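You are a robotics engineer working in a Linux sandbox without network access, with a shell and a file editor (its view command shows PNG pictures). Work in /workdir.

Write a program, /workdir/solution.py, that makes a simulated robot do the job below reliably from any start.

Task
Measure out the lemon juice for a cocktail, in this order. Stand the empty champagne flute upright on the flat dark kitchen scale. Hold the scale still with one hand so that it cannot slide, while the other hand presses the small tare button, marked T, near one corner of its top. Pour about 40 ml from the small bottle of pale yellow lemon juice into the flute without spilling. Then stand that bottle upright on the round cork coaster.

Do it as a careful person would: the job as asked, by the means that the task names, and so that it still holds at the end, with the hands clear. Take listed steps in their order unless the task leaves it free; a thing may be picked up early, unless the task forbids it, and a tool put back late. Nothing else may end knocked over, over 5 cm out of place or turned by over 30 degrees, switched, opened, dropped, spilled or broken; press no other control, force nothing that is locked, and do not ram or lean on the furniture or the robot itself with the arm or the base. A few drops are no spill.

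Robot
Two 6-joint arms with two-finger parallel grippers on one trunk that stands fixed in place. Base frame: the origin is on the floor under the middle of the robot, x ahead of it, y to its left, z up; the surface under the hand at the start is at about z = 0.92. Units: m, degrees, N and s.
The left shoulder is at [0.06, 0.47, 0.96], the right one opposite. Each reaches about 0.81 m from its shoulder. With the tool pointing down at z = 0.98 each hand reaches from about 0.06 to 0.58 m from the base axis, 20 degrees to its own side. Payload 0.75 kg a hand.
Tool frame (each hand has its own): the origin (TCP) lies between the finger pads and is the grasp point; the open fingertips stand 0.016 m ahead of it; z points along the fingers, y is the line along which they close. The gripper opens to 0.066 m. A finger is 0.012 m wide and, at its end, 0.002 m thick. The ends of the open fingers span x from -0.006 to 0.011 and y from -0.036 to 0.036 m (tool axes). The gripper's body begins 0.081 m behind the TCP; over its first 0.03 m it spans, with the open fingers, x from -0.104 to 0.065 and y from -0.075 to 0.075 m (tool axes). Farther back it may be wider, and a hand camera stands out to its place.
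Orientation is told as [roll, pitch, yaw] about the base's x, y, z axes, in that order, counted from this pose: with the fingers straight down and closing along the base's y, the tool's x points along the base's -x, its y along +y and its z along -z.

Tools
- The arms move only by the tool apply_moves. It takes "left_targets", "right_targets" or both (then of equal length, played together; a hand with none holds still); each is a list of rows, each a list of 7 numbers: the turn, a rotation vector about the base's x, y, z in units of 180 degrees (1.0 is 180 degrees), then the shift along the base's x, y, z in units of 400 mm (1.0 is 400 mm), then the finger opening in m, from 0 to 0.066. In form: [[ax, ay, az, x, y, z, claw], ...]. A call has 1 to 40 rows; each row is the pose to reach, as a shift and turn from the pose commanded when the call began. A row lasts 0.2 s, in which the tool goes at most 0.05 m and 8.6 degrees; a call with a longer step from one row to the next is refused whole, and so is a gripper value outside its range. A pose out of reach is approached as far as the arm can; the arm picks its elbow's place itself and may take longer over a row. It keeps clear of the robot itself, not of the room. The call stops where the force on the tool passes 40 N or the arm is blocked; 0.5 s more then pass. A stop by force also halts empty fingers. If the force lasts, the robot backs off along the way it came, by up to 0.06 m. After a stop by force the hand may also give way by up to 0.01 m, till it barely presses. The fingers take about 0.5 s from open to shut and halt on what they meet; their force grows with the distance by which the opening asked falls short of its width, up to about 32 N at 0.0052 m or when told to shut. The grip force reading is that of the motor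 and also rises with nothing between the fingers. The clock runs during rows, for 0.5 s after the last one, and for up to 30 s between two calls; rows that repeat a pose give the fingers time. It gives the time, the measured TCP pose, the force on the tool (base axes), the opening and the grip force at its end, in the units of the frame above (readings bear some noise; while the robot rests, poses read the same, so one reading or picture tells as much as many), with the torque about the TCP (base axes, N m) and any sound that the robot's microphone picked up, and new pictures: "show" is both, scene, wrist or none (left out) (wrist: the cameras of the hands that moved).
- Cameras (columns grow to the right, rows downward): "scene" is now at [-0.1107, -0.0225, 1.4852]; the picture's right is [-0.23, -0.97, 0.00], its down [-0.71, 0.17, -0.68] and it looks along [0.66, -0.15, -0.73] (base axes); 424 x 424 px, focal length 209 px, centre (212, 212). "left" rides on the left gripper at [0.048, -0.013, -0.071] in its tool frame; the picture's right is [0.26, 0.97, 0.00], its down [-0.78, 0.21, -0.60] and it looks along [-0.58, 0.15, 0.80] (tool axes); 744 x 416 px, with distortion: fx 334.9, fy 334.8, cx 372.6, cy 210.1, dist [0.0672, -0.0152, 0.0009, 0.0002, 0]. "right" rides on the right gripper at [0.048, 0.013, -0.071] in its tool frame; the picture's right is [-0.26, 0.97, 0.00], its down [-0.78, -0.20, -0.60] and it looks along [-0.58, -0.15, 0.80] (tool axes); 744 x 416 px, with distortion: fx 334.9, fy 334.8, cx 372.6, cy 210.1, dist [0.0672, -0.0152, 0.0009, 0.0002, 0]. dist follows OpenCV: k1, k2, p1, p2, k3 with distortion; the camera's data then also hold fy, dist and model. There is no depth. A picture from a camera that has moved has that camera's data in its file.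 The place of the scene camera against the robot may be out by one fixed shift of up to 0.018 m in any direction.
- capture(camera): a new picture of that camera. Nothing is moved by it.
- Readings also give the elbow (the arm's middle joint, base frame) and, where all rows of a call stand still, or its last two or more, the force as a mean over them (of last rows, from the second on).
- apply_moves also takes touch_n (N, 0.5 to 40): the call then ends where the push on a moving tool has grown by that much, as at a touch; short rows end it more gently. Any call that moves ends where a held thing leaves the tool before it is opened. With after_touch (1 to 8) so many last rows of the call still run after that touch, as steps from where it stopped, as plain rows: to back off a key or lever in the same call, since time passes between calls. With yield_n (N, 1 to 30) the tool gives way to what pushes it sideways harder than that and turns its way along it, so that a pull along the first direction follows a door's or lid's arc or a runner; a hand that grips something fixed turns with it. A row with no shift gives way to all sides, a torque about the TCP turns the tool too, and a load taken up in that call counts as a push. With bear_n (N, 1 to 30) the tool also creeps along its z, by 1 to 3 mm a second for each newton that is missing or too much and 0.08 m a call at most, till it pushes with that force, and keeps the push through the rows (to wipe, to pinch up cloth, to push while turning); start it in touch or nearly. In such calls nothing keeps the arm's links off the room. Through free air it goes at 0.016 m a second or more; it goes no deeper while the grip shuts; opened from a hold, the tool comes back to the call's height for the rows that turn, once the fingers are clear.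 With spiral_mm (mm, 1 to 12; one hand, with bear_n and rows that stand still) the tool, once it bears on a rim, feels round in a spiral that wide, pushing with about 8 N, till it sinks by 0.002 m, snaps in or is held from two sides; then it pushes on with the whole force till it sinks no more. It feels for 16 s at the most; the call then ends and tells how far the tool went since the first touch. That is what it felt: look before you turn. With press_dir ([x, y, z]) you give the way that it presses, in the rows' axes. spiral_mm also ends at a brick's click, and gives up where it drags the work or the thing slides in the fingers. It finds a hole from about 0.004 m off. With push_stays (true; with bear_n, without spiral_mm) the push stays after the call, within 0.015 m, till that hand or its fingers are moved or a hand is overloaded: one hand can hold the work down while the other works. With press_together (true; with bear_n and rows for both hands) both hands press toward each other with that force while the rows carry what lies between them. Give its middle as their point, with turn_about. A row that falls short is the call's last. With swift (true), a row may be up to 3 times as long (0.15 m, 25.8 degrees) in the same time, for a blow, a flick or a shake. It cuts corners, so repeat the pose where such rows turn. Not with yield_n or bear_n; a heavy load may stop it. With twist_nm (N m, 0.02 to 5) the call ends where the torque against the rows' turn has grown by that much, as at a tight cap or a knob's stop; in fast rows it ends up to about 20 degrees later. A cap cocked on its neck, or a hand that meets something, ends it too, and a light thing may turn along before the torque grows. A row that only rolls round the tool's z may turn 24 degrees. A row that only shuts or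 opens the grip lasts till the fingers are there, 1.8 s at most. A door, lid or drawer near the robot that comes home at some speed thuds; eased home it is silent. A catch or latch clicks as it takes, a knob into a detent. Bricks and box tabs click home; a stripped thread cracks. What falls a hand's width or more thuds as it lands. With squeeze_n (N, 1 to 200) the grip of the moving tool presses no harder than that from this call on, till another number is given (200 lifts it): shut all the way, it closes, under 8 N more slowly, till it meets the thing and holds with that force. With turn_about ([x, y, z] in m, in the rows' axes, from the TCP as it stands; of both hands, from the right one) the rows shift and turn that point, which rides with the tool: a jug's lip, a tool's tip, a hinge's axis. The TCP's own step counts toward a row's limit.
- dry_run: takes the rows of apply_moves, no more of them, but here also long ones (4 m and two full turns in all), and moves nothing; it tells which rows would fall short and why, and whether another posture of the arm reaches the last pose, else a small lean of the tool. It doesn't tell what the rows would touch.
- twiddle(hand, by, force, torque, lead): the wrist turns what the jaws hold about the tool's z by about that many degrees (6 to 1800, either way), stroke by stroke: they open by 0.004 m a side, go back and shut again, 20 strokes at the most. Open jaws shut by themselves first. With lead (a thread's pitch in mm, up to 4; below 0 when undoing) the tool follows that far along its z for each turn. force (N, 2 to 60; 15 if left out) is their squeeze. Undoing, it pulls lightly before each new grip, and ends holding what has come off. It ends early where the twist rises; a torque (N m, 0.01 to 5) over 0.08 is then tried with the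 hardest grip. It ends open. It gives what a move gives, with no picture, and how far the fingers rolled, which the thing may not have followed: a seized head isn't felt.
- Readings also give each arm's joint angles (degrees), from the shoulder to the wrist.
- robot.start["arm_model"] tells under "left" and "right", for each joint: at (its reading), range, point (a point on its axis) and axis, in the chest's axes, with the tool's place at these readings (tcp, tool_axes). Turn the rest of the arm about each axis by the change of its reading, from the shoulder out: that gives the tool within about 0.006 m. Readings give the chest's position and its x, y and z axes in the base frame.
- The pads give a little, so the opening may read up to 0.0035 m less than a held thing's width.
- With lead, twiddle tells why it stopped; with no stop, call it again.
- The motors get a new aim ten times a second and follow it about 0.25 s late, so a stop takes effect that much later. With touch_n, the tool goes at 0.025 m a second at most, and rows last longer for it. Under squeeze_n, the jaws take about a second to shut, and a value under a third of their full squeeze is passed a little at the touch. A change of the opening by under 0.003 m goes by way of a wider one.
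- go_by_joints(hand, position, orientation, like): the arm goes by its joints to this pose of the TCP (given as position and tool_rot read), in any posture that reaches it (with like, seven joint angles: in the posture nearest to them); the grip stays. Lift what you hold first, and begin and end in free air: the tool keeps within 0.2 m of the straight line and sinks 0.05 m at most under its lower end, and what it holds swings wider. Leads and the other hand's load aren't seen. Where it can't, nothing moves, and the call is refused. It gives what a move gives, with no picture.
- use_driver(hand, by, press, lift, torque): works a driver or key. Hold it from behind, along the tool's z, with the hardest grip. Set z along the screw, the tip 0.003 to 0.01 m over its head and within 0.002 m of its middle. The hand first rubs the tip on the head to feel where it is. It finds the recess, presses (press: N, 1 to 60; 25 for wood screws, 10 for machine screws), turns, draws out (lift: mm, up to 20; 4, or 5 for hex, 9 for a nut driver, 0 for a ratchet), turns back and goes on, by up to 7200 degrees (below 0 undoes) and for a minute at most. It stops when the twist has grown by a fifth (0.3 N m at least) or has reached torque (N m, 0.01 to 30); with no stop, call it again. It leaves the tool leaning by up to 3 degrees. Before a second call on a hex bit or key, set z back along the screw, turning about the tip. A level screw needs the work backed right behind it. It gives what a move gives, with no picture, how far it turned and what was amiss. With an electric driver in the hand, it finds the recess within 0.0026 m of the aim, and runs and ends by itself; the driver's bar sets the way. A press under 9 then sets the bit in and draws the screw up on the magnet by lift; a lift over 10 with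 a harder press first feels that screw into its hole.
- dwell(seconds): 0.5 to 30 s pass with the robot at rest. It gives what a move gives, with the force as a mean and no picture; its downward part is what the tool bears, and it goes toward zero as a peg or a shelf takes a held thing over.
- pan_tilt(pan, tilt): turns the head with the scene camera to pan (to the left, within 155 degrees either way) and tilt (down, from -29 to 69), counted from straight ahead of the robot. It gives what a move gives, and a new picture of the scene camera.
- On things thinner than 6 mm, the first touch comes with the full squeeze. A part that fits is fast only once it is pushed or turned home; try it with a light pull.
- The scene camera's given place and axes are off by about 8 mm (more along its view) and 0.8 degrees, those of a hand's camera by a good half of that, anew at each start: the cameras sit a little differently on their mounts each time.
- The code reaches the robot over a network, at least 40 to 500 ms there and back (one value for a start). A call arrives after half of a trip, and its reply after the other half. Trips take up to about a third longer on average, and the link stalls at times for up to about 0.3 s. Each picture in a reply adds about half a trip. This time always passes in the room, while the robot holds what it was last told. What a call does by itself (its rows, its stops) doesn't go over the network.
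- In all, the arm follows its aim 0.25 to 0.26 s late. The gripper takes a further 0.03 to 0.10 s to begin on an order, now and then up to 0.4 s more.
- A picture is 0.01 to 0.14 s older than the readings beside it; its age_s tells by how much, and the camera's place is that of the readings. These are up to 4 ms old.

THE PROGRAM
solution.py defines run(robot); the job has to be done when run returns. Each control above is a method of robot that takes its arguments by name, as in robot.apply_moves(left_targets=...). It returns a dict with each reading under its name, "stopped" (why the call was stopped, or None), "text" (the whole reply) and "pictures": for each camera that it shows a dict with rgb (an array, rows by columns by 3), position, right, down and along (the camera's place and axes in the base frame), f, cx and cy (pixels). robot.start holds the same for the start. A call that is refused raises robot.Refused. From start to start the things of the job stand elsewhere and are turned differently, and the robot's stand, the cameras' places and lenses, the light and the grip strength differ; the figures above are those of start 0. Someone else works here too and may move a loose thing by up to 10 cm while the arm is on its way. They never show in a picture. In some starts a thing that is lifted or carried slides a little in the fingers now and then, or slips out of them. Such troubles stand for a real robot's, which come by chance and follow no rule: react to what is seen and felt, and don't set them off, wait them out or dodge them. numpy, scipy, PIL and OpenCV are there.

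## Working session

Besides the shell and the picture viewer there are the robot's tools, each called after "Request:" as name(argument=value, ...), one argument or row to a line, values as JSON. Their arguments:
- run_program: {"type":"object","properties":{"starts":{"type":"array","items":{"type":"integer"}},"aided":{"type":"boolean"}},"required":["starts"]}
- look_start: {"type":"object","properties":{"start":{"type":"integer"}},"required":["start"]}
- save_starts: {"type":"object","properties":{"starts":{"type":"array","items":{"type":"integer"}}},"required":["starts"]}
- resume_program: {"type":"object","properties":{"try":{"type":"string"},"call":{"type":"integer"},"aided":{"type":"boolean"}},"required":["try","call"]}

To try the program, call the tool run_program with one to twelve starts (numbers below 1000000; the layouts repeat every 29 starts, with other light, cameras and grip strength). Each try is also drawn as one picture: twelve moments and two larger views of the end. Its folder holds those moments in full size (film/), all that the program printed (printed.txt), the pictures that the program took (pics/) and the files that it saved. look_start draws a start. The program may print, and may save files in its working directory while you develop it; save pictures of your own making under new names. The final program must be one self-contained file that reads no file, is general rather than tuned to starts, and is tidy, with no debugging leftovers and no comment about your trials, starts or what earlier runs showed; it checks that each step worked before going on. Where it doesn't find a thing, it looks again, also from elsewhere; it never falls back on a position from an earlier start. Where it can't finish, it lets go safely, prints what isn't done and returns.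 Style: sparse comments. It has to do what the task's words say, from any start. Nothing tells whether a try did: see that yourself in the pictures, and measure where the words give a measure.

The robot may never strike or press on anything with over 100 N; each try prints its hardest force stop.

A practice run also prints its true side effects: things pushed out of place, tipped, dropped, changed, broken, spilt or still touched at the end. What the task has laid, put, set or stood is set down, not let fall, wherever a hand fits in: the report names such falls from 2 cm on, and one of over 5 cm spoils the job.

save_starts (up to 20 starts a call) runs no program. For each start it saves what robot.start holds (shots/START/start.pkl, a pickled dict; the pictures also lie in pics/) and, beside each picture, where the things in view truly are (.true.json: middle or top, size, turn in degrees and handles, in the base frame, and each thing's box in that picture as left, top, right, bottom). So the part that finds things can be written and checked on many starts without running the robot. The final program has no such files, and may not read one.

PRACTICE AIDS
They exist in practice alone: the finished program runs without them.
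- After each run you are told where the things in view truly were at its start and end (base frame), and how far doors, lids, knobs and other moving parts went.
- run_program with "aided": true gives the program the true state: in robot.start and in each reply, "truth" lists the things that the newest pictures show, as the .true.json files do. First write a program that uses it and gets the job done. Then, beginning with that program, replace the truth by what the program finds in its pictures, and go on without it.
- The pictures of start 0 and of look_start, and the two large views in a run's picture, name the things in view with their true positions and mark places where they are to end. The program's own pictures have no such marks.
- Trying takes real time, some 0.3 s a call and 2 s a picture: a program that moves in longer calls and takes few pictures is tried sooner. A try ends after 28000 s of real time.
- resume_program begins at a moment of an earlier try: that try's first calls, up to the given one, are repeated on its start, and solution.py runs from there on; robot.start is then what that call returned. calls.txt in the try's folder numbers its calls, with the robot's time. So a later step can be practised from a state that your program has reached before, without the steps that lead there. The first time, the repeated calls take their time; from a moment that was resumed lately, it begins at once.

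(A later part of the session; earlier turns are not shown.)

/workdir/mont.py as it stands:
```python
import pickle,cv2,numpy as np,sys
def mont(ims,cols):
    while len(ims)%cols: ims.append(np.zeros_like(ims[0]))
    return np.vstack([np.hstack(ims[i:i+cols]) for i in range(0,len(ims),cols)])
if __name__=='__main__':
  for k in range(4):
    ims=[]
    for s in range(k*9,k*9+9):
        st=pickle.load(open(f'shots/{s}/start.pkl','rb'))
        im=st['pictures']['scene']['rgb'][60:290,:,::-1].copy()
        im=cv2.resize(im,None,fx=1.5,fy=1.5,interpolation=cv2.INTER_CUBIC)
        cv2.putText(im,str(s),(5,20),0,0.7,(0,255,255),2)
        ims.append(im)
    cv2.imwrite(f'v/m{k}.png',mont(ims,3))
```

View /workdir/v/m0.png

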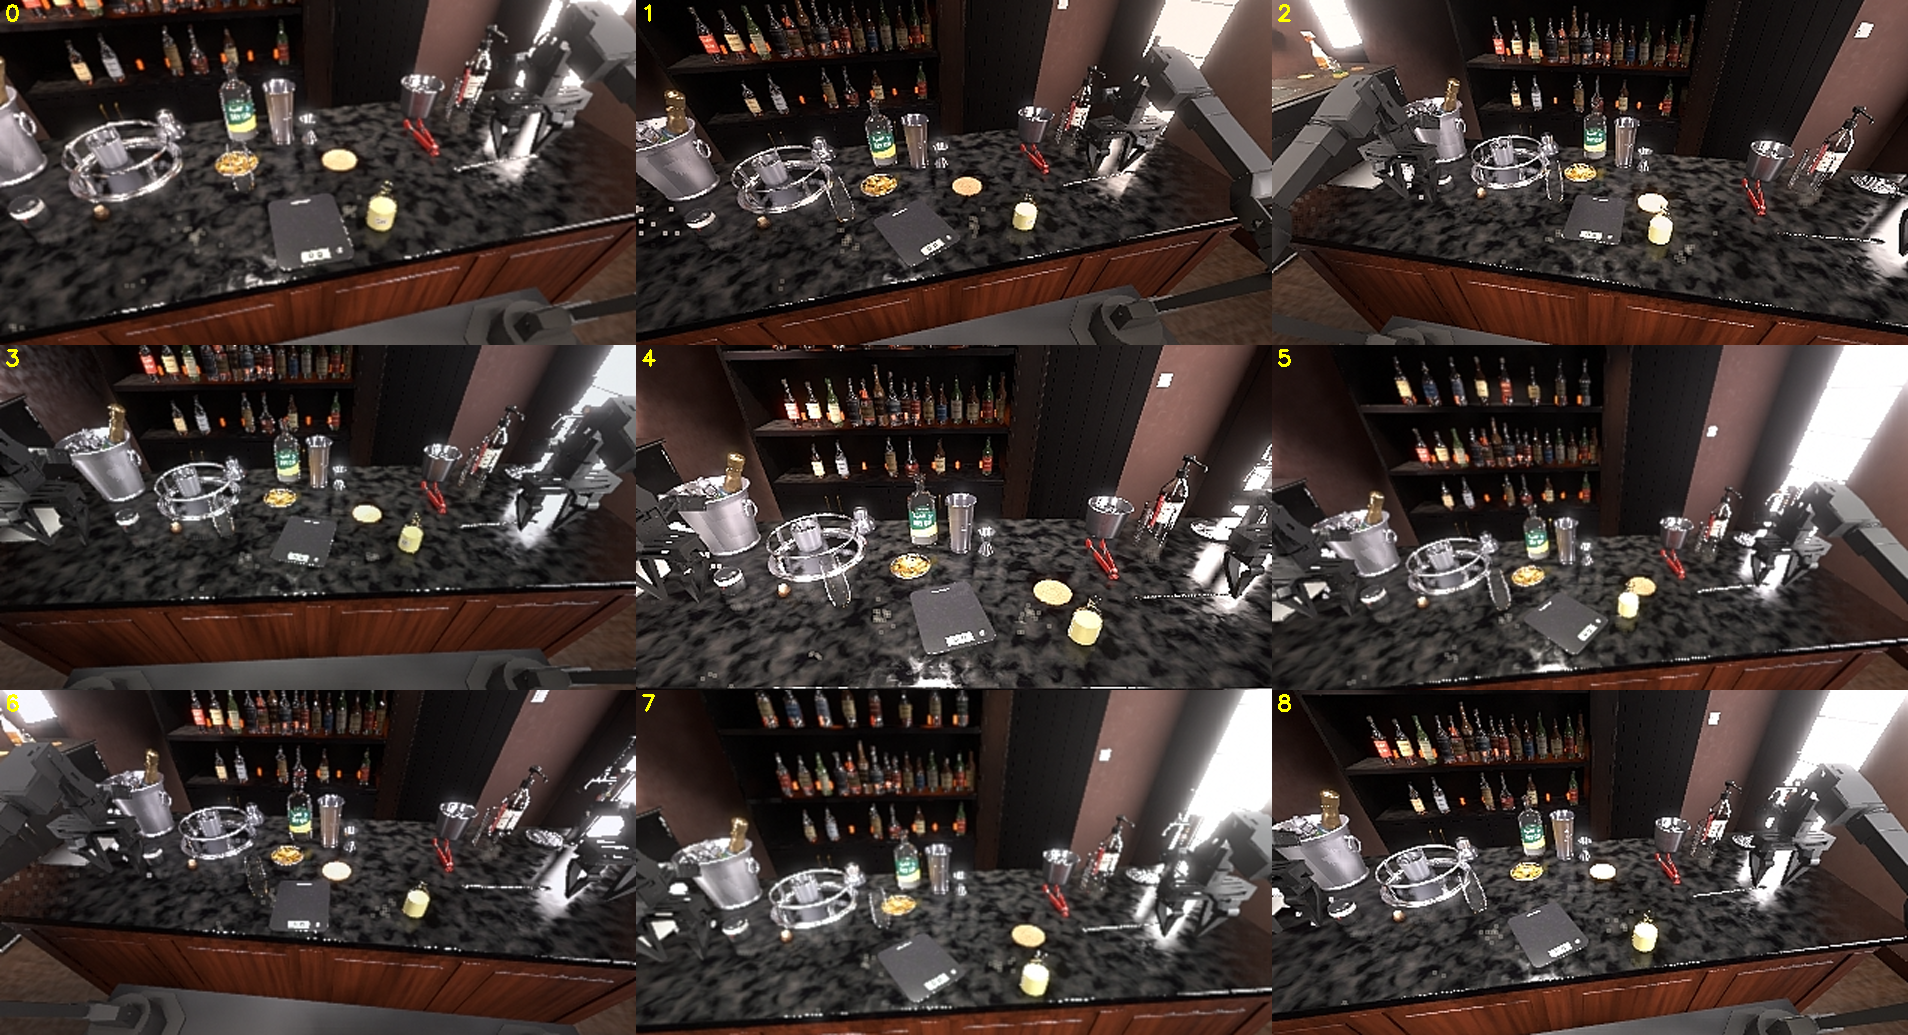

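View /workdir/v/m1.png

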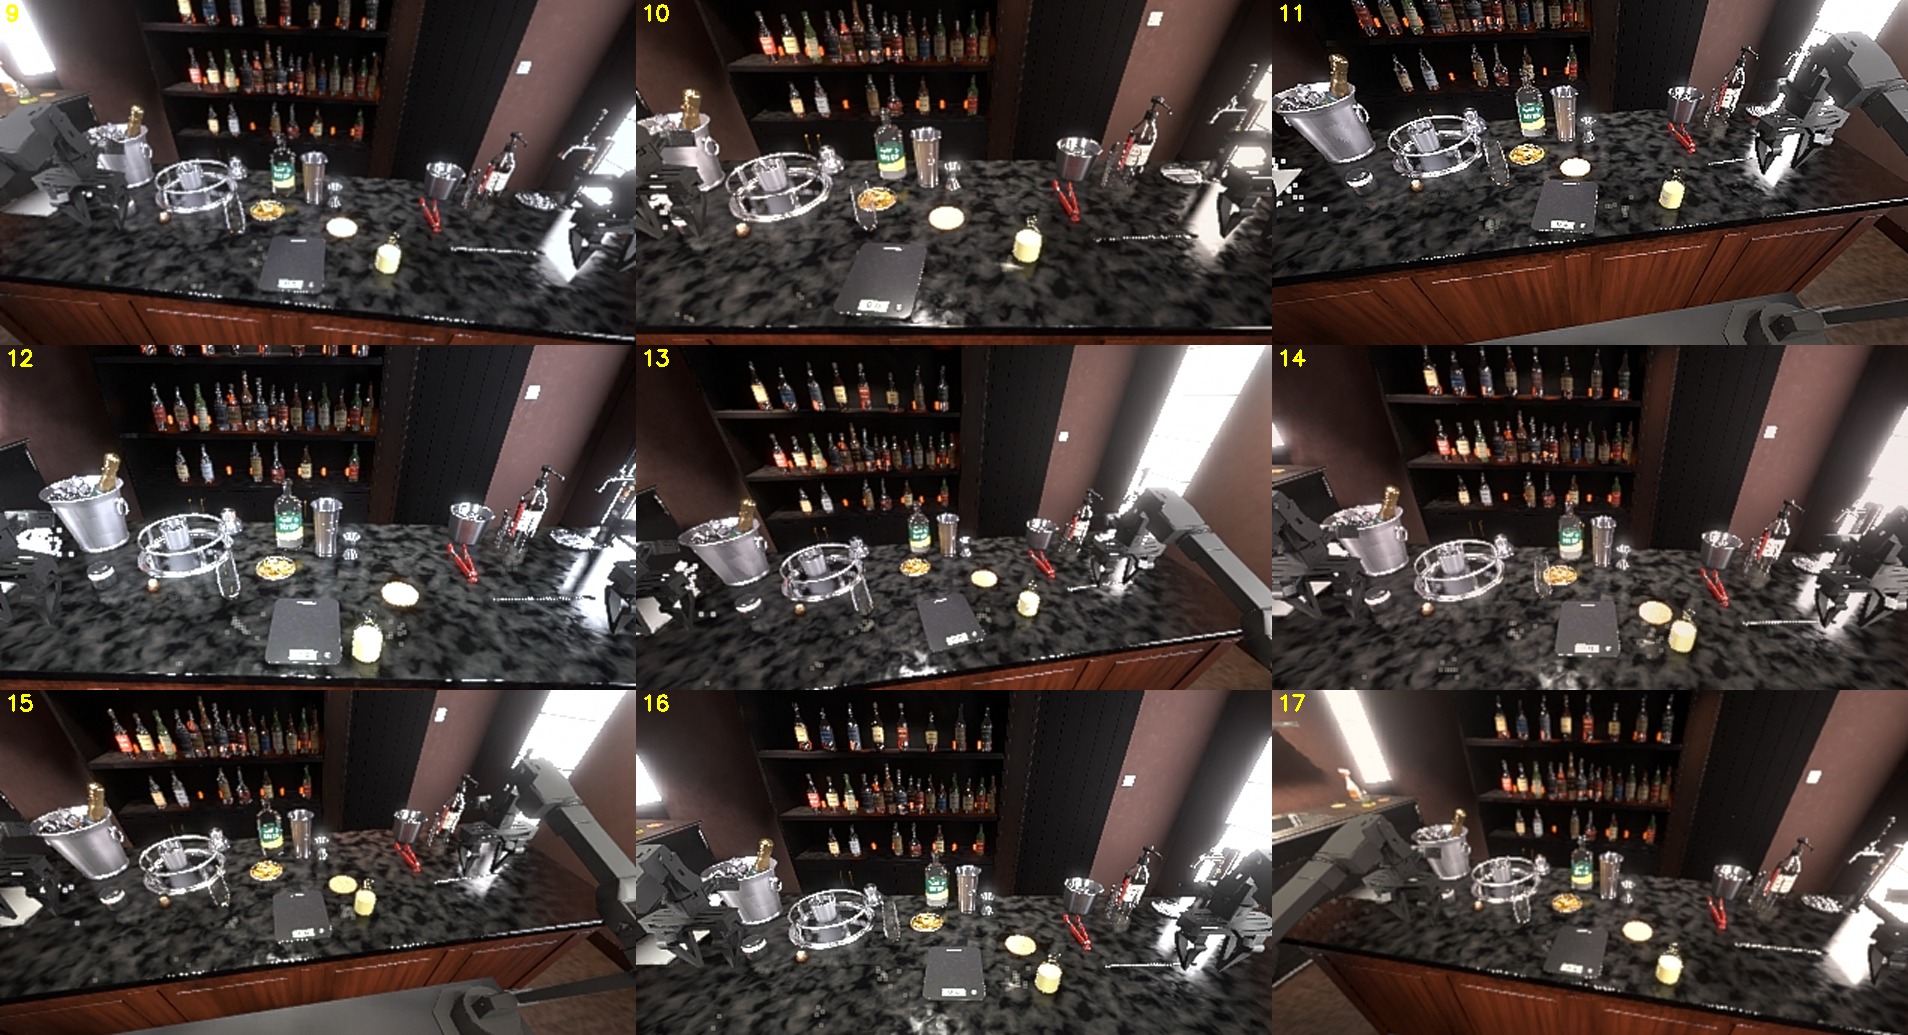

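```bash
cd /workdir; cat > err0.py <<'E'
import json,pickle,numpy as np,cv2
def proj(p,P):
    R=np.array([p['right'],p['down'],p['along']]); c=R@(np.array(P)-p['position'])
    x=c[:2]/c[2]
    if 'dist' in p:
        k=p['dist']; r2=x@x; x=x*(1+k[0]*r2+k[1]*r2*r2)
    return x*p['f']+[p['cx'],p['cy']]
for s in range(0,40,2):
    st=pickle.load(open(f'shots/{s}/start.pkl','rb'))
    o=f'{s} '
    for cam,names in (('scene',['coaster','gin stopper']),('left',['gin stopper','kitchen timer']),('right',['bar spoon'])):
        p=st['pictures'][cam]
        for x in json.load(open(f'shots/{s}/pics/000_{cam}.true.json'))['things']:
            if x['name'] in names and 'box' in x:
                b=x['box']; o+=f"{cam} {x['name'][:6]} {np.round(np.array([b[0]+b[2],b[1]+b[3]])/2-proj(p,x['centre']),1)} "
    p=st['pictures']
    print(o, p['scene']['f'],p['scene']['position'], p['left']['f'],p['right']['f'],p['right']['cx'],p['right']['cy'])
E
python3 err0.py
```

```text
0 scene coaste [ 4.5 -0.4] scene gin st [ 4.8 -0.3] left gin st [ 13.5 -16.1] left kitche [  8.5 -14.4] right bar sp [15.7  2.4]  208.7 [-0.1107 -0.0225  1.4852] 334.9 334.9 372.6 210.1
2 scene coaste [-0.  -3.1] scene gin st [ 0.8 -2. ] left gin st [30.1 16.9] right bar sp [-13.7   9.7]  186.7 [-0.1035  0.0198  1.4953] 334.9 334.9 372.6 210.1
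4 scene coaste [7.1 1.5] scene gin st [3. 2.] left gin st [21.3 -2.2] left kitche [ 13.4 -14. ] right bar sp [19.3  5.3]  204.7 [-9.8200e-02  3.0000e-04  1.5018e+00] 334.9 334.9 372.6 210.1
6 scene coaste [0.2 0.2] left gin st [-3.7 -4.1] right bar sp [  9.6 -13.6]  165.1 [-0.1094  0.0096  1.4839] 334.9 334.9 372.6 210.1
8 scene coaste [-2.4 -0.6] scene gin st [-3.8  0.7] left gin st [ 2.2 14.9] left kitche [ 3.6 19.2] right bar sp [ 3.8 15. ]  171.3 [-0.1049 -0.0129  1.4912] 334.9 334.9 372.6 210.1
10 scene coaste [-2.1 -0.8] scene gin st [-4.2  1.4] left gin st [4.5 8.2] right bar sp [ 6.1 -3. ]  209.3 [-0.1     0.0028  1.4985] 334.9 334.9 372.6 210.1
12 scene coaste [0.5 4.5] scene gin st [-4.3  4.3] left gin st [  4.7 -15.7]  216.6 [-0.0961  0.0036  1.5065] 334.9 334.9 372.6 210.1
14 scene coaste [-1.6 -1.1] scene gin st [-2.2 -3.1] left gin st [-9.9 -6.5] left kitche [-11.2  -8.4] right bar sp [ 17.5 -13.9]  188.6 [-9.4000e-02  9.0000e-04  1.5115e+00] 334.9 334.9 372.6 210.1
16 scene coaste [2.2 2.8] scene gin st [3.8 1. ] left gin st [ 6.7 11. ] left kitche [ 9.2 10.6] right bar sp [16.5  2.8]  182.3 [-9.4600e-02 -5.0000e-04  1.5101e+00] 334.9 334.9 372.6 210.1
18 scene coaste [-0.8  0.4] scene gin st [-0.4  0. ] left gin st [-9.3  0.1] left kitche [-13.8   8.6] right bar sp [-17.9 -16.9]  158.5 [-0.0952 -0.0018  1.5085] 334.9 334.9 372.6 210.1
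20 scene coaste [ 3.7 -0.5] scene gin st [ 1.7 -1.8] left gin st [-3.6  0.3] left kitche [-0.6 -7.2] right bar sp [16.4  0.4]  160.9 [-0.1098  0.0169  1.4849] 334.9 334.9 372.6 210.1
22 scene coaste [ 0.7 -1.4] scene gin st [ 0.5 -1.9] left gin st [-4.6 -3.7] left kitche [ -2.7 -10.4] right bar sp [ 8.9 -6.5]  197.6 [-0.1035 -0.0127  1.4934] 334.9 334.9 372.6 210.1
24 scene coaste [-3.6 -0.3] scene gin st [-4.9  0. ] left gin st [11.7  2.7] left kitche [12.7 -8.2] right bar sp [ 29.3 -11.6]  170.0 [-0.1061 -0.0143  1.4896] 334.9 334.9 372.6 210.1
26 scene coaste [1.2 0.8] scene gin st [3.2 0.4] left gin st [-7.4 -5.2] left kitche [ -7.4 -10.2] right bar sp [11.5 -9.2]  179.0 [-0.0973 -0.0104  1.5048] 334.9 334.9 372.6 210.1
28 scene coaste [0.9 1.1] scene gin st [-0.7  2.7] left gin st [19.4 -1.4] left kitche [ 24.1 -12.5] right bar sp [-6.8 16.8]  158.6 [-0.1079 -0.003   1.4855] 334.9 334.9 372.6 210.1
30 scene coaste [-1.5 -3.5] scene gin st [-2.4 -3.7] left gin st [19.1 -4.4] left kitche [ 18.2 -17.1] right bar sp [-10.5   2.4]  206.3 [-0.0972 -0.0142  1.5061] 334.9 334.9 372.6 210.1
32 scene coaste [ 0.4 -4.4] scene gin st [-0.1 -4.7] left gin st [-3.2 -6.9] left kitche [ -3.4 -13.1] right bar sp [ 41.3 -13.6]  186.6 [-0.1096 -0.0064  1.4834] 334.9 334.9 372.6 210.1
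34 scene coaste [4.1 0.4] scene gin st [1.9 1.1] left gin st [-11.5  -1. ] left kitche [-10.2  -8. ] right bar sp [13.5 -0.9]  175.4 [-0.104  -0.      1.4913] 334.9 334.9 372.6 210.1
36 scene coaste [-3.3 -2.1] scene gin st [-2.3  1.3] left gin st [-10.7   3.5] left kitche [-10.7  -0.5] right bar sp [11.6  8.3]  213.6 [-9.6900e-02 -1.5000e-03  1.5047e+00] 334.9 334.9 372.6 210.1
38 scene coaste [-4.1 -1.7] scene gin st [-6.3  0. ] left gin st [-3.8 -5.1] right bar sp [21.7  2.8]  211.4 [-0.1037  0.0106  1.4926] 334.9 334.9 372.6 210.1
```

```bash
cd /workdir; cat > base.py <<'E'
import numpy as np, cv2, pickle
from scipy.spatial.transform import Rotation as Rot
R0 = np.diag([-1.0, 1.0, -1.0])
UP = np.array([0.0, 0.0, 1.0])
def unit(v):
    v = np.asarray(v, float); return v / np.linalg.norm(v)
def rot(v): return Rot.from_rotvec(v).as_matrix()
def rvec(R): return Rot.from_matrix(R).as_rotvec()
def tool_R(heading, dip, roll=0.0):
    """heading deg (azimuth of fingers), dip deg below horizontal, roll about tool z"""
    return rot(np.radians(heading) * UP) @ rot([0, np.radians(dip - 90), 0]) @ R0 @ rot(np.radians(roll) * UP)
def pose_of(r, side):
    return np.array(r[side + '_position']), Rot.from_euler('xyz', r[side + '_tool_rot'], degrees=True).as_matrix() @ R0
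class Chain:
    def __init__(self, start, side):
        m = start['arm_model'][side]
        keep = [0, 1, 3, 4, 5, 6]
        self.at = np.radians(m['at'])[keep]
        self.lim = np.radians(m['range'])[keep]
        self.pt = np.array(m['point'])[keep] + start['chest position']
        self.ax = np.array([unit(m['axis'][i]) for i in keep])
        self.p0 = np.array(m['tcp']) + start['chest position']
        self.R0 = Rot.from_matrix(np.array(m['tool_axes']).T).as_matrix()
    def fk(self, q, full=False):
        R, t = np.eye(3), np.zeros(3); pts, axs = [], []
        for a, c, d in zip(self.ax, self.pt, q - self.at):
            pts.append(R @ c + t); axs.append(R @ a)
            Q = cv2.Rodrigues(a * d)[0]
            t = t + R @ (c - Q @ c); R = R @ Q
        out = R @ self.p0 + t, R @ self.R0
        return out + (np.array(pts), np.array(axs)) if full else out
    def ik(self, p, R, q, n=60):
        q = np.array(q, float)
        for _ in range(n):
            pc, Rc, pts, axs = self.fk(q, True)
            e = np.r_[p - pc, 0.2 * cv2.Rodrigues(R @ Rc.T)[0].ravel()]
            if np.linalg.norm(e) < 2e-4: break
            J = np.vstack([np.cross(axs, pc - pts).T, 0.2 * axs.T])
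            d = J.T @ np.linalg.solve(J @ J.T + 1e-5 * np.eye(6), e)
            q = np.clip(q + d / max(1, np.abs(d).max() / 0.35), self.lim[:, 0], self.lim[:, 1])
        return q, np.linalg.norm(e)
class Bot:
    def __init__(self, robot):
        self.robot = robot; self.r = robot.start
        self.chain = {s: Chain(robot.start, s) for s in ('left', 'right')}
        self.grip = {'left': 0.066, 'right': 0.066}; self.log = []
    def pose(self, s): return pose_of(self.r, s)
    def q(self, s): return np.radians(self.r[s + '_joint angles'])[[0, 1, 3, 4, 5, 6]]
    def note(self, r, tag=''):
        self.r = r; self.log.append((tag, r)); return r
    def rows(self, s, path, grip=None, **kw):
        if grip is not None: self.grip[s] = grip
        p0, Rs = self.pose(s)
        for i in range(0, len(path), 40):
            part = path[i:i + 40]
            rows = [[*(rvec(R @ Rs.T) / np.pi), *((p - p0) / 0.4), self.grip[s]] for p, R in part]
            self.note(self.robot.apply_moves(**{s + '_targets': rows}, **kw))
            if self.r['stopped']: print('stopped', self.r['stopped']); break
            p0, Rs = part[-1]
        return self.r
    def line(self, s, p, R=None, step=0.03, turn=6, hold=1, **kw):
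        p0, Ra = self.pose(s); R = Ra if R is None else R; p = np.array(p, float)
        w = rvec(R @ Ra.T)
        n = int(max(np.linalg.norm(p - p0) / step, np.degrees(np.linalg.norm(w)) / turn)) + 1
        return self.rows(s, [(p0 + (p - p0) * k / n, rot(w * k / n) @ Ra) for k in range(1, n + 1)] + [(p, R)] * hold, **kw)
    def joints(self, s, q1, **kw):
        c = self.chain[s]; q0 = self.q(s); path = []; last = self.pose(s)
        N = 400
        for k in range(1, N + 1):
            p, R = c.fk(q0 + (q1 - q0) * k / N)
            if k == N or np.linalg.norm(p - last[0]) > 0.03 or np.linalg.norm(rvec(R @ last[1].T)) > np.radians(6.5):
                path.append((p, R)); last = p, R
        return self.rows(s, path + [last], **kw)
    def goto(self, s, p, R, seed=None, **kw):
        q, e = self.chain[s].ik(np.array(p, float), R, self.q(s) if seed is None else np.radians(seed))
        print('goto', s, np.round(p, 3), np.round(np.degrees(q)), round(e, 4))
        r = self.joints(s, q, **kw)
        pp, RR = self.pose(s)
        print('   got', np.round((pp - p) * 1000, 1), np.round(np.degrees(rvec(RR @ R.T)), 1), np.round(np.degrees(self.q(s))), r[s + '_ft_force'], r['t'])
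        return r
    def shot(self, cam, tag=''):
        return self.note(self.robot.capture(camera=cam), tag)['pictures'][cam]
    def save(self):
        pickle.dump([(t, dict(r)) for t, r in [('start', self.robot.start)] + self.log], open('log.pkl', 'wb'))
E
cat > t1.py <<'E'
from base import *
st=pickle.load(open('shots/0/start.pkl','rb'))
for side,p,R in [('right',[0.36,-0.12,1.06],tool_R(50,100)),('right',[0.33,-0.40,1.02],tool_R(60,45)),('left',[0.5,0.12,1.04],tool_R(-40,35)),('left',[0.5,0.12,1.04],tool_R(-40,35,170)),('right',[0.386,-0.273,0.98],tool_R(30,20))]:
    c=Chain(st,side)
    q,e=c.ik(np.array(p),R,c.at); print(np.degrees(q).round(),e)
print(tool_R(0,90).round(2),tool_R(0,0).round(2))
E
python3 t1.py
```

```text
[ 49.  31.  46.  -0. 113.  -1.] 5.852446573284849e-06
[-15. -26. 134.  48.  66. -93.] 5.423076551575009e-05
[38. 10. 97.  6. 18. -7.] 4.847245601500324e-07
[ 38.  10.  97.   6.  18. 175.] 0.028658779080540143
[ 32. -14. 150.   5. -26.  -4.] 1.5383385518975933e-06
[[-1.  0.  0.]
 [ 0.  1.  0.]
 [ 0.  0. -1.]] [[-0.  0.  1.]
 [ 0.  1.  0.]
 [-1.  0. -0.]]
```

```bash
cd /workdir; cat > ex1.py <<'E'
CAM = {'left': (np.array([0.048,-0.013,-0.071]), unit([-0.58,0.15,0.80])), 'right': (np.array([0.048,0.013,-0.071]), unit([-0.58,-0.15,0.80]))}
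def view(s, P, d, R):
    c, a = CAM[s]; return np.array(P) - R @ (c + d * a), R
def run(robot):
    b = Bot(robot)
    T = {x['name']: x for x in robot.start['truth']}
    print(list(robot.start.keys()))
    sc = np.array(T['kitchen scale']['centre']); bo = np.array(T['lemon juice bottle']['centre']); fl = np.array(T['champagne flute']['centre'])
    b.goto('right', *view('right', bo, 0.26, tool_R(30, 80)), show='wrist'); print(b.r['text']); print(list(b.r.keys()))
    b.goto('right', *view('right', sc, 0.30, tool_R(50, 105)), show='both')
    b.goto('right', *view('right', sc + [-0.06, -0.02, 0], 0.17, tool_R(50, 95)), show='wrist')
    b.line('right', b.pose('right')[0] + [0, 0, 0.12])
    b.goto('right', [0.36, -0.45, 1.15], tool_R(60, 70))
    b.goto('right', *view('right', bo, 0.19, tool_R(70, 50)), show='both')
    b.goto('left', *view('left', fl, 0.35, tool_R(-40, 70)), show='wrist')
    b.goto('left', *view('left', fl, 0.22, tool_R(-40, 50)), show='both')
    b.goto('left', *view('left', fl + [0, 0, 0.05], 0.17, tool_R(-40, 40)), show='both')
    b.save()
E
cat base.py ex1.py > solution.py
```

```text
(no output)
```

Request:
run_program(
  starts=[0],
  aided=true,
)

```text
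start 0: the program ran to its end; ended at 22 s after 9 calls; force stops 0; side effects: none; picture: runs/003_start0/film.png
truly, at the start (base frame, m): champagne flute middle [0.591, 0.04, 0.991], turned -37.0 degrees; kitchen scale pan top [0.413, -0.096, 0.938], turned -91.0 degrees; kitchen scale middle [0.395, -0.096, 0.929], turned -91.0 degrees; lemon juice bottle middle [0.386, -0.273, 0.979], turned -110.0 degrees; coaster middle [0.659, -0.247, 0.923], turned -121.0 degrees; dial middle [0.585, 0.55, 0.968], turned to 0.0 degrees (shut 0.0, open 355.0); gin stopper middle [0.565, 0.395, 0.932], turned -90.0 degrees; kitchen timer middle [0.585, 0.55, 0.937], turned -90.0 degrees; bar spoon middle [0.545, -0.71, 0.924], turned -88.0 degrees
truly, at the end (base frame, m): champagne flute middle [0.591, 0.04, 0.991], turned -37.0 degrees; kitchen scale pan top [0.413, -0.096, 0.938], turned -91.0 degrees; kitchen scale middle [0.395, -0.096, 0.929], turned -91.0 degrees; lemon juice bottle middle [0.386, -0.273, 0.979], turned -110.0 degrees; coaster middle [0.659, -0.247, 0.923], turned -121.0 degrees; lemon twist middle [0.664, 0.055, 0.935], turned -84.0 degrees; lemon twist middle [0.676, 0.055, 0.927], turned -90.0 degrees; lemon twist middle [0.689, 0.075, 0.934], turned -102.0 degrees; lemon twist middle [0.692, 0.102, 0.937], turned -161.0 degrees; lemon twist middle [0.686, 0.012, 0.941], turned -48.0 degrees; lemon twist middle [0.7, 0.052, 0.936], turned -79.0 degrees; lemon twist middle [0.71, 0.077, 0.951], turned -123.0 degrees; lemon twist middle [0.7, 0.089, 0.927], turned -165.0 degrees; lemon twist middle [0.702, 0.026, 0.933], turned -66.0 degrees; lemon twist middle [0.706, 0.057, 0.927], turned -68.0 degrees; lemon twist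 middle [0.696, 0.021, 0.929], turned -15.0 degrees
truly, parts that move: dial turns from 0 (shut) to 355 (open) degrees: 0 at the start, 0 to 0 on the way, 0 at the end; kitchen scale tare button slides from 0 (shut) to 2 (open) mm: -0 at the start, -0 to -0 on the way, -0 at the end
ures', 'arm_model']
goto right [ 0.265 -0.313  1.096] [ 39. -25. 108.  -1.  87.   9.] 0.0
   got [ 0.1 -0.5 -3.3] [-0.5  0.4 -0. ] [ 39. -25. 109.  -2.  87.   9.] [8.1, 4.6, 4.5] 2.2
t: 2.2
left_position: [0.3007, 0.4702, 1.1583]
left_tool_rot: [-0.1, 0.3, 0.0]
left_ft_force: [-1.1, -1.0, -2.3]
left_ft_torque: [0.06, -0.24, 0.01]
left_width: 0.0659
left_finger_force: 0.0
left_joint angles: [-0.1, -19.3, 0.0, 90.7, 0.1, 108.9, -0.2]
left_elbow: [0.0168, 0.4689, 1.2633]
right_position: [0.2647, -0.3135, 1.0929]
right_tool_rot: [-0.2, -9.4, 30.0]
right_ft_force: [8.1, 4.6, 4.5]
right_ft_torque: [0.01, 0.09, 0.02]
right_width: 0.066
right_finger_force: 0.0
right_joint angles: [38.7, -25.0, 0.0, 108.6, -1.6, 87.1, 8.7]
right_elbow: [0.0038, -0.5162, 1.2514]
right joints allow a turn about the tool's z of: [160.0, -180.0]
chest position: [0.0, -0.0001, 0.9601]
chest axes: [[1.0, 0.0, 0.0], [0.0, 1.0, 0.0], [0.0, 0.0, 1.0]]
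head pan, tilt: [-13.2, 47.2]
['stopped', 'text', 't', 'left_position', 'left_tool_rot', 'left_ft_force', 'left_ft_torque', 'left_width', 'left_finger_force', 'left_joint angles', 'left_elbow', 'right_position', 'right_tool_rot', 'right_ft_force', 'right_ft_torque', 'right_width', 'right_finger_force', 'right_joint angles', 'right_elbow', "right joints allow a turn about the tool's z of", 'chest position', 'chest axes', 'head pan, tilt', 'truth', 'pictures']
goto right [ 0.32  -0.135  1.125] [ 52.  32.  32.   1. 126.   2.] 0.0279
   got [13.4 15.9 -1.8] [ 5.  -3.8 -0.5] [ 52.  32.  32.   1. 126.   2.] [-15.5, -20.1, -17.4] 4.9
goto right [ 0.297 -0.142  0.998] [54. 13. 85.  0. 87.  4.] 0.0001
   got [ -0.1   0.6 -11.1] [-1.5  1.1  0.3] [54. 15. 85.  0. 87.  4.] [11.7, 16.1, 2.3] 7.2
goto right [ 0.36 -0.45  1.15] [ -8. -15.  91.  19.  96. -65.] 0.0
   got [ 3.4 -1.  -5. ] [ 0.6  1.4 -0.1] [ -9. -14.  91.  19.  97. -65.] [13.0, -0.9, 9.3] 12.5
goto right [ 0.337 -0.361  1.001] [ -3. -20. 131.  44.  63. -91.] 0.0
   got [-3.3 -1.3  6.2] [ 0.2 -0.1 -0.4] [ -3. -21. 131.  43.  64. -91.] [12.6, -2.2, 1.9] 14.7
goto left [0.399 0.149 1.134] [44. 10. 66. -1. 85.  4.] 0.0
   got [-2.   0.8 -2.3] [0.4 0.5 0.1] [44.  9. 66. -1. 85.  4.] [-11.1, 11.2, -7.9] 18.4
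goto left [0.48  0.107 1.02 ] [41. 14. 87. -1. 38.  2.] 0.0
   got [-1.9  0.5  2.7] [-0.5 -0.6 -0.3] [41. 14. 88. -1. 37.  1.] [1.7, -1.7, 6.1] 20.6
goto left [0.52  0.083 1.044] [40. 19. 81. -0. 30.  0.] 0.0
   got [-0.9  0.5 -8.2] [0.6 0.7 0. ] [40. 19. 82. -0. 30.  0.] [-12.0, 9.5, -2.2] 22.2
```

```bash
cd /workdir; ls runs/003_start0 runs/003_start0/*/; cat runs/003_start0/calls.txt | cut -c1-200
```

```text
runs/003_start0:
calls.txt
film
film.png
log.pkl
pics
printed.txt
solution.py

runs/003_start0/film/:
00_0s.png
01_5s.png
02_5s.png
03_13s.png
04_13s.png
05_15s.png
06_15s.png
07_21s.png
08_21s.png
09_22s.png
10_22s.png
11_22s.png

runs/003_start0/pics/:
000_left.json
000_left.png
000_right.json
000_right.png
000_scene.json
000_scene.png
001_right.json
001_right.png
002_right.json
002_right.png
002_scene.json
002_scene.png
003_right.json
003_right.png
007_right.json
007_right.png
007_scene.json
007_scene.png
008_left.json
008_left.png
009_left.json
009_left.png
009_scene.json
009_scene.png
010_left.json
010_left.png
010_scene.json
010_scene.png
1 2.2 s apply_moves
2 4.9 s apply_moves
3 7.2 s apply_moves
4 9.2 s apply_moves
5 12.5 s apply_moves
6 14.7 s apply_moves
7 18.4 s apply_moves
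8 20.6 s apply_moves
9 22.2 s apply_moves
```

View /workdir/runs/003_start0/film.png

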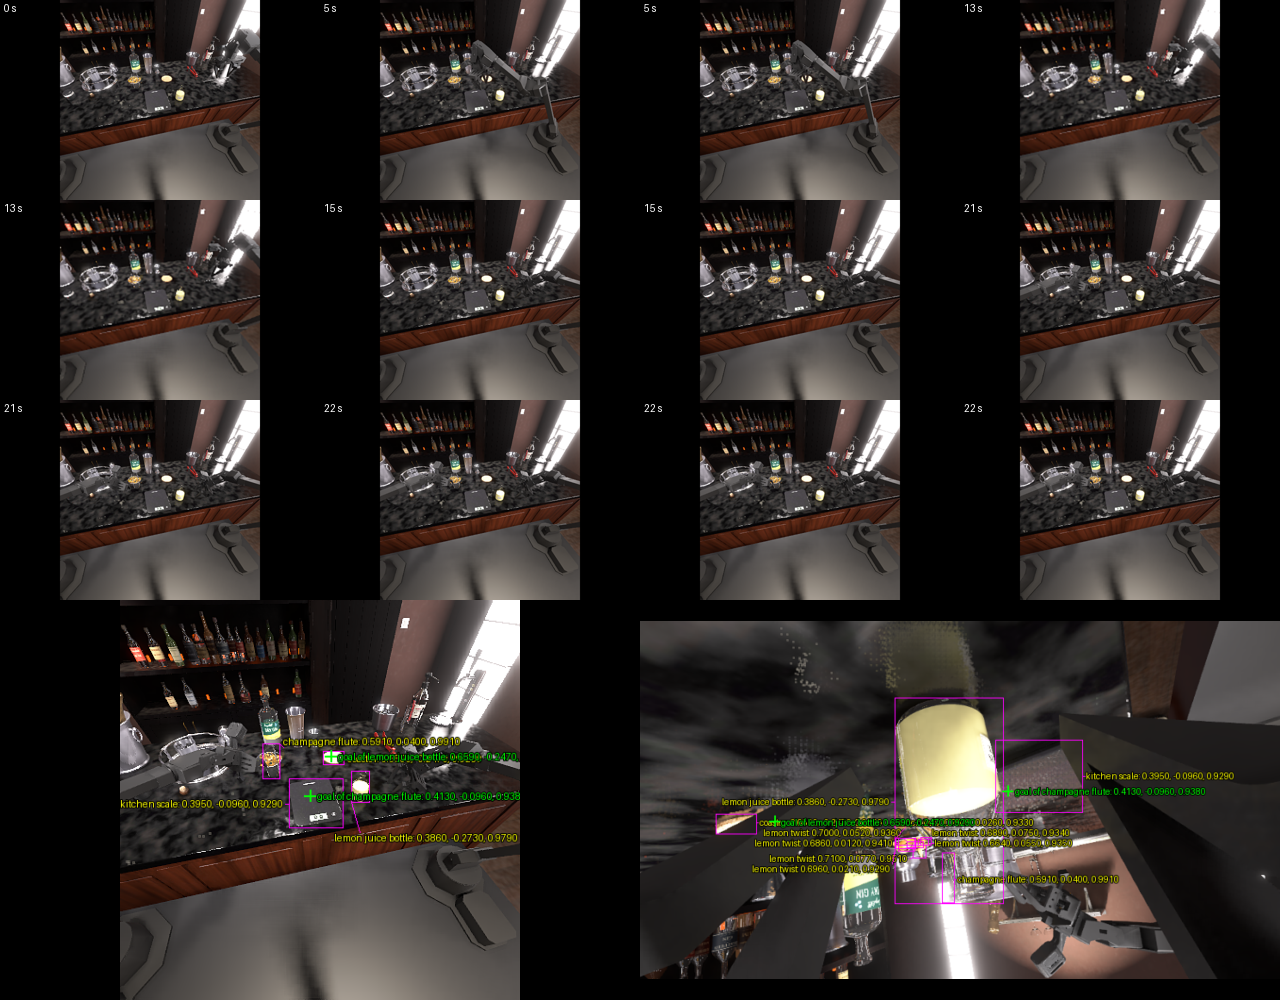

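```bash
cd /workdir; cat > mm.py <<'E'
import sys,cv2,numpy as np
from mont import mont
# mm.py out cols scale files...
out,cols,sc=sys.argv[1],int(sys.argv[2]),float(sys.argv[3])
ims=[]
for f in sys.argv[4:]:
    im=cv2.imread(f)
    if im.shape[1]==744: im=im[::-1,::-1]
    im=np.ascontiguousarray(im)
    c=np.zeros((424,744,3),np.uint8) if max(im.shape)<=744 else None
    if c is not None: c[:im.shape[0],:im.shape[1]]=im[:424]; im=c
    im=cv2.resize(im,None,fx=sc,fy=sc,interpolation=cv2.INTER_AREA if sc<1 else cv2.INTER_CUBIC)
    cv2.putText(im,f.split('/')[-1][:-4],(5,15),0,0.5,(0,255,255),1); ims.append(im)
cv2.imwrite(out,mont(ims,cols))
E
P=runs/003_start0/pics; python3 mm.py v/a.png 2 1 $P/001_right.png $P/002_right.png $P/003_right.png $P/007_right.png $P/008_left.png $P/009_left.png $P/010_left.png
```

```text
(no output)
```

View /workdir/v/a.png

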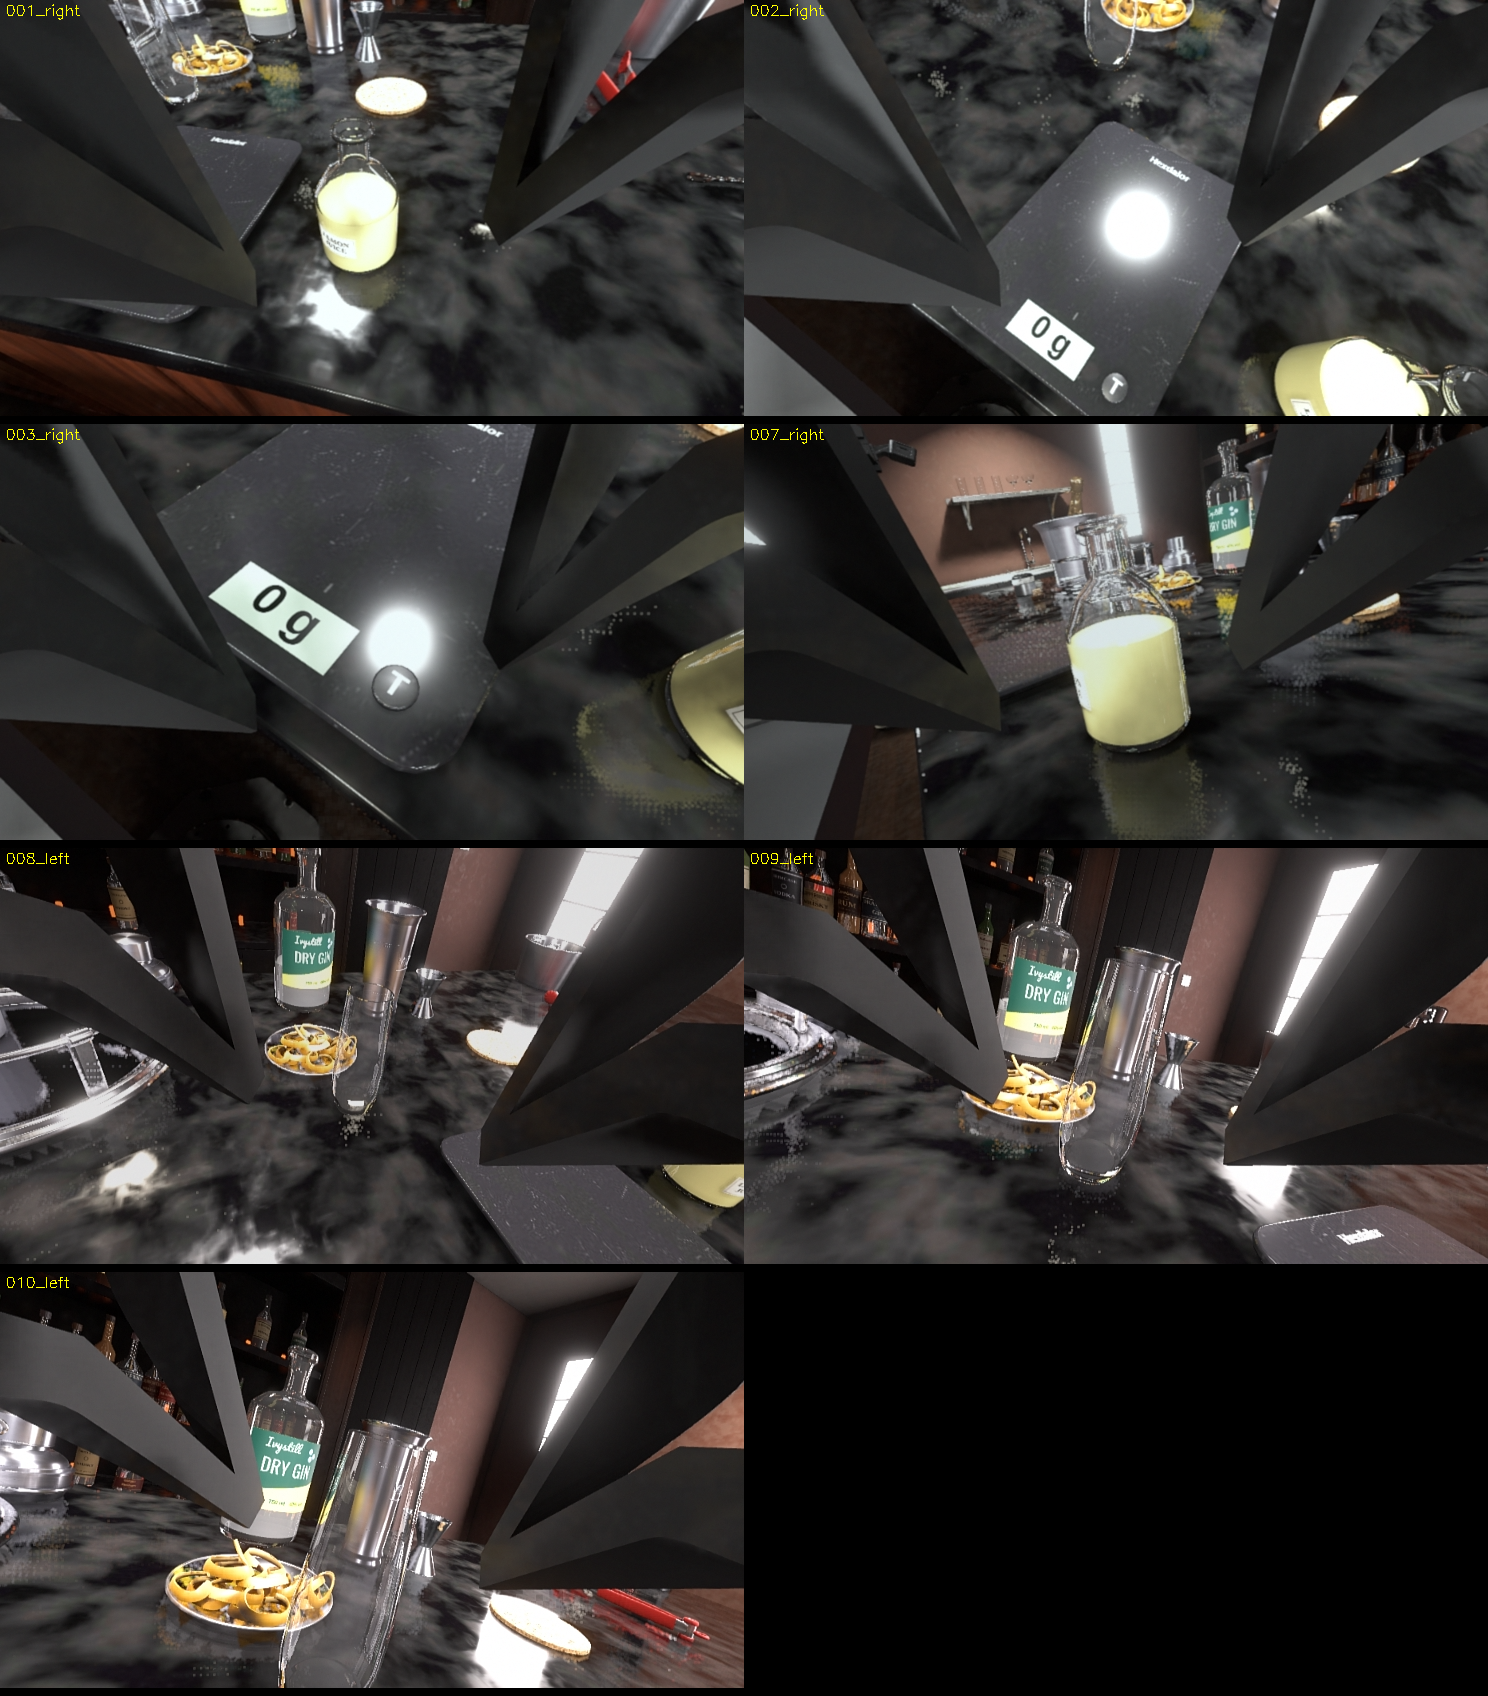

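```bash
cd /workdir; cat > ex2.py <<'E'
CAM = {'left': (np.array([0.048,-0.013,-0.071]), unit([-0.58,0.15,0.80])), 'right': (np.array([0.048,0.013,-0.071]), unit([-0.58,-0.15,0.80]))}
def view(s, P, d, R):
    c, a = CAM[s]; return np.array(P) - R @ (c + d * a), R
def run(robot):
    b = Bot(robot)
    T = {x['name']: x for x in robot.start['truth']}
    sc = np.array(T['kitchen scale']['centre'])
    rng = np.random.default_rng(1)
    for s, sy in (('right', -0.47), ('left', 0.47)):
        c = b.chain[s]
        h0 = np.degrees(np.arctan2(sc[1] - sy, sc[0] - 0.06)); n = 0
        while n < 26:
            R = tool_R(h0 + rng.uniform(-45, 45), rng.uniform(45, 110), rng.uniform(-70, 70) + (0 if n < 20 else 110))
            if n >= 20: R = tool_R(h0 + rng.uniform(-25, 25), rng.uniform(5, 50), rng.uniform(130, 170))
            p, R = view(s, sc + rng.uniform(-0.02, 0.02, 3), rng.uniform(0.26, 0.42), R)
            if p[2] < 1.10 or p[0] < 0.15: continue
            q, e = c.ik(p, R, c.at)
            if e > 1e-3 or abs(q[4]) < 0.3 or abs(q[3]) > 1.5: continue
            q0 = b.q(s)
            if min(c.fk(q0 + (q - q0) * k / 20)[0][2] for k in range(21)) < 1.085: continue
            if n == 12: b.grip[s] = 0.0
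            if n == 16: b.grip[s] = 0.066
            b.joints(s, q, show='wrist'); n += 1
            print(s, n, np.degrees(q).round(), np.degrees(b.q(s) - q).round(1))
        b.joints(s, c.at)
    b.save()
E
cat base.py ex2.py > solution.py
```

```text
(no output)
```

Request:
run_program(
  starts=[4,12],
  aided=true,
)

```text
start 4: the simulator could not run this start; take another

start 12: the simulator could not run this start; take another
```

```bash
cd /workdir; ls runs
```

```text
003_start0
004_start12
004_start4
```

```bash
cd /workdir; ls -la runs/004_start4 runs/004_start12; tail -5 runs/004_start4/printed.txt runs/004_start12/printed.txt; tail -3 runs/004_start4/calls.txt; ls runs/004_start4/pics | wc -l; ps aux --sort=-%cpu | head -5
```

```text
runs/004_start12:
total 28
drwxr-xr-x 4 agent agent 4096 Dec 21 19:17 .
drwxr-xr-x 5 agent agent 4096 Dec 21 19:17 ..
drwxr-xr-x 2 agent agent 4096 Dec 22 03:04 .link
drwxr-xr-x 2 agent agent 4096 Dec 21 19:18 pics
-rw-r--r-- 1 agent agent  360 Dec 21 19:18 printed.txt
-rw-r--r-- 1 agent agent 6004 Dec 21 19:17 solution.py

runs/004_start4:
total 28
drwxr-xr-x 4 agent agent 4096 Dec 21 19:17 .
drwxr-xr-x 5 agent agent 4096 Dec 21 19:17 ..
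drwxr-xr-x 2 agent agent 4096 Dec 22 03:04 .link
drwxr-xr-x 2 agent agent 4096 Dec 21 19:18 pics
-rw-r--r-- 1 agent agent  558 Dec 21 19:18 printed.txt
-rw-r--r-- 1 agent agent 6004 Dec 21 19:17 solution.py
22
USER       PID %CPU %MEM    VSZ   RSS TTY      STAT START   TIME COMMAND
root         1  0.3  0.3  66900 12564 ?        S<Ll Dec21   1:30 /process_api --firecracker-init --addr 0.0.0.0:2024 --max-ws-buffer-size 32768 --block-local-connections --log-vsock-port 5002 --control-vsock-port 5001 --listen-vsock-port 2024 --tcp-readiness-only --auth-required
root      1366  0.1  0.0      0     0 ?        I    03:04   0:00 [kdamond.0]
root        11  0.0  0.0      0     0 ?        I    Dec21   0:01 [kworker/0:1-events]tail: option used in invalid context -- 5
tail: cannot open 'runs/004_start4/calls.txt' for reading: No such file or directory
```

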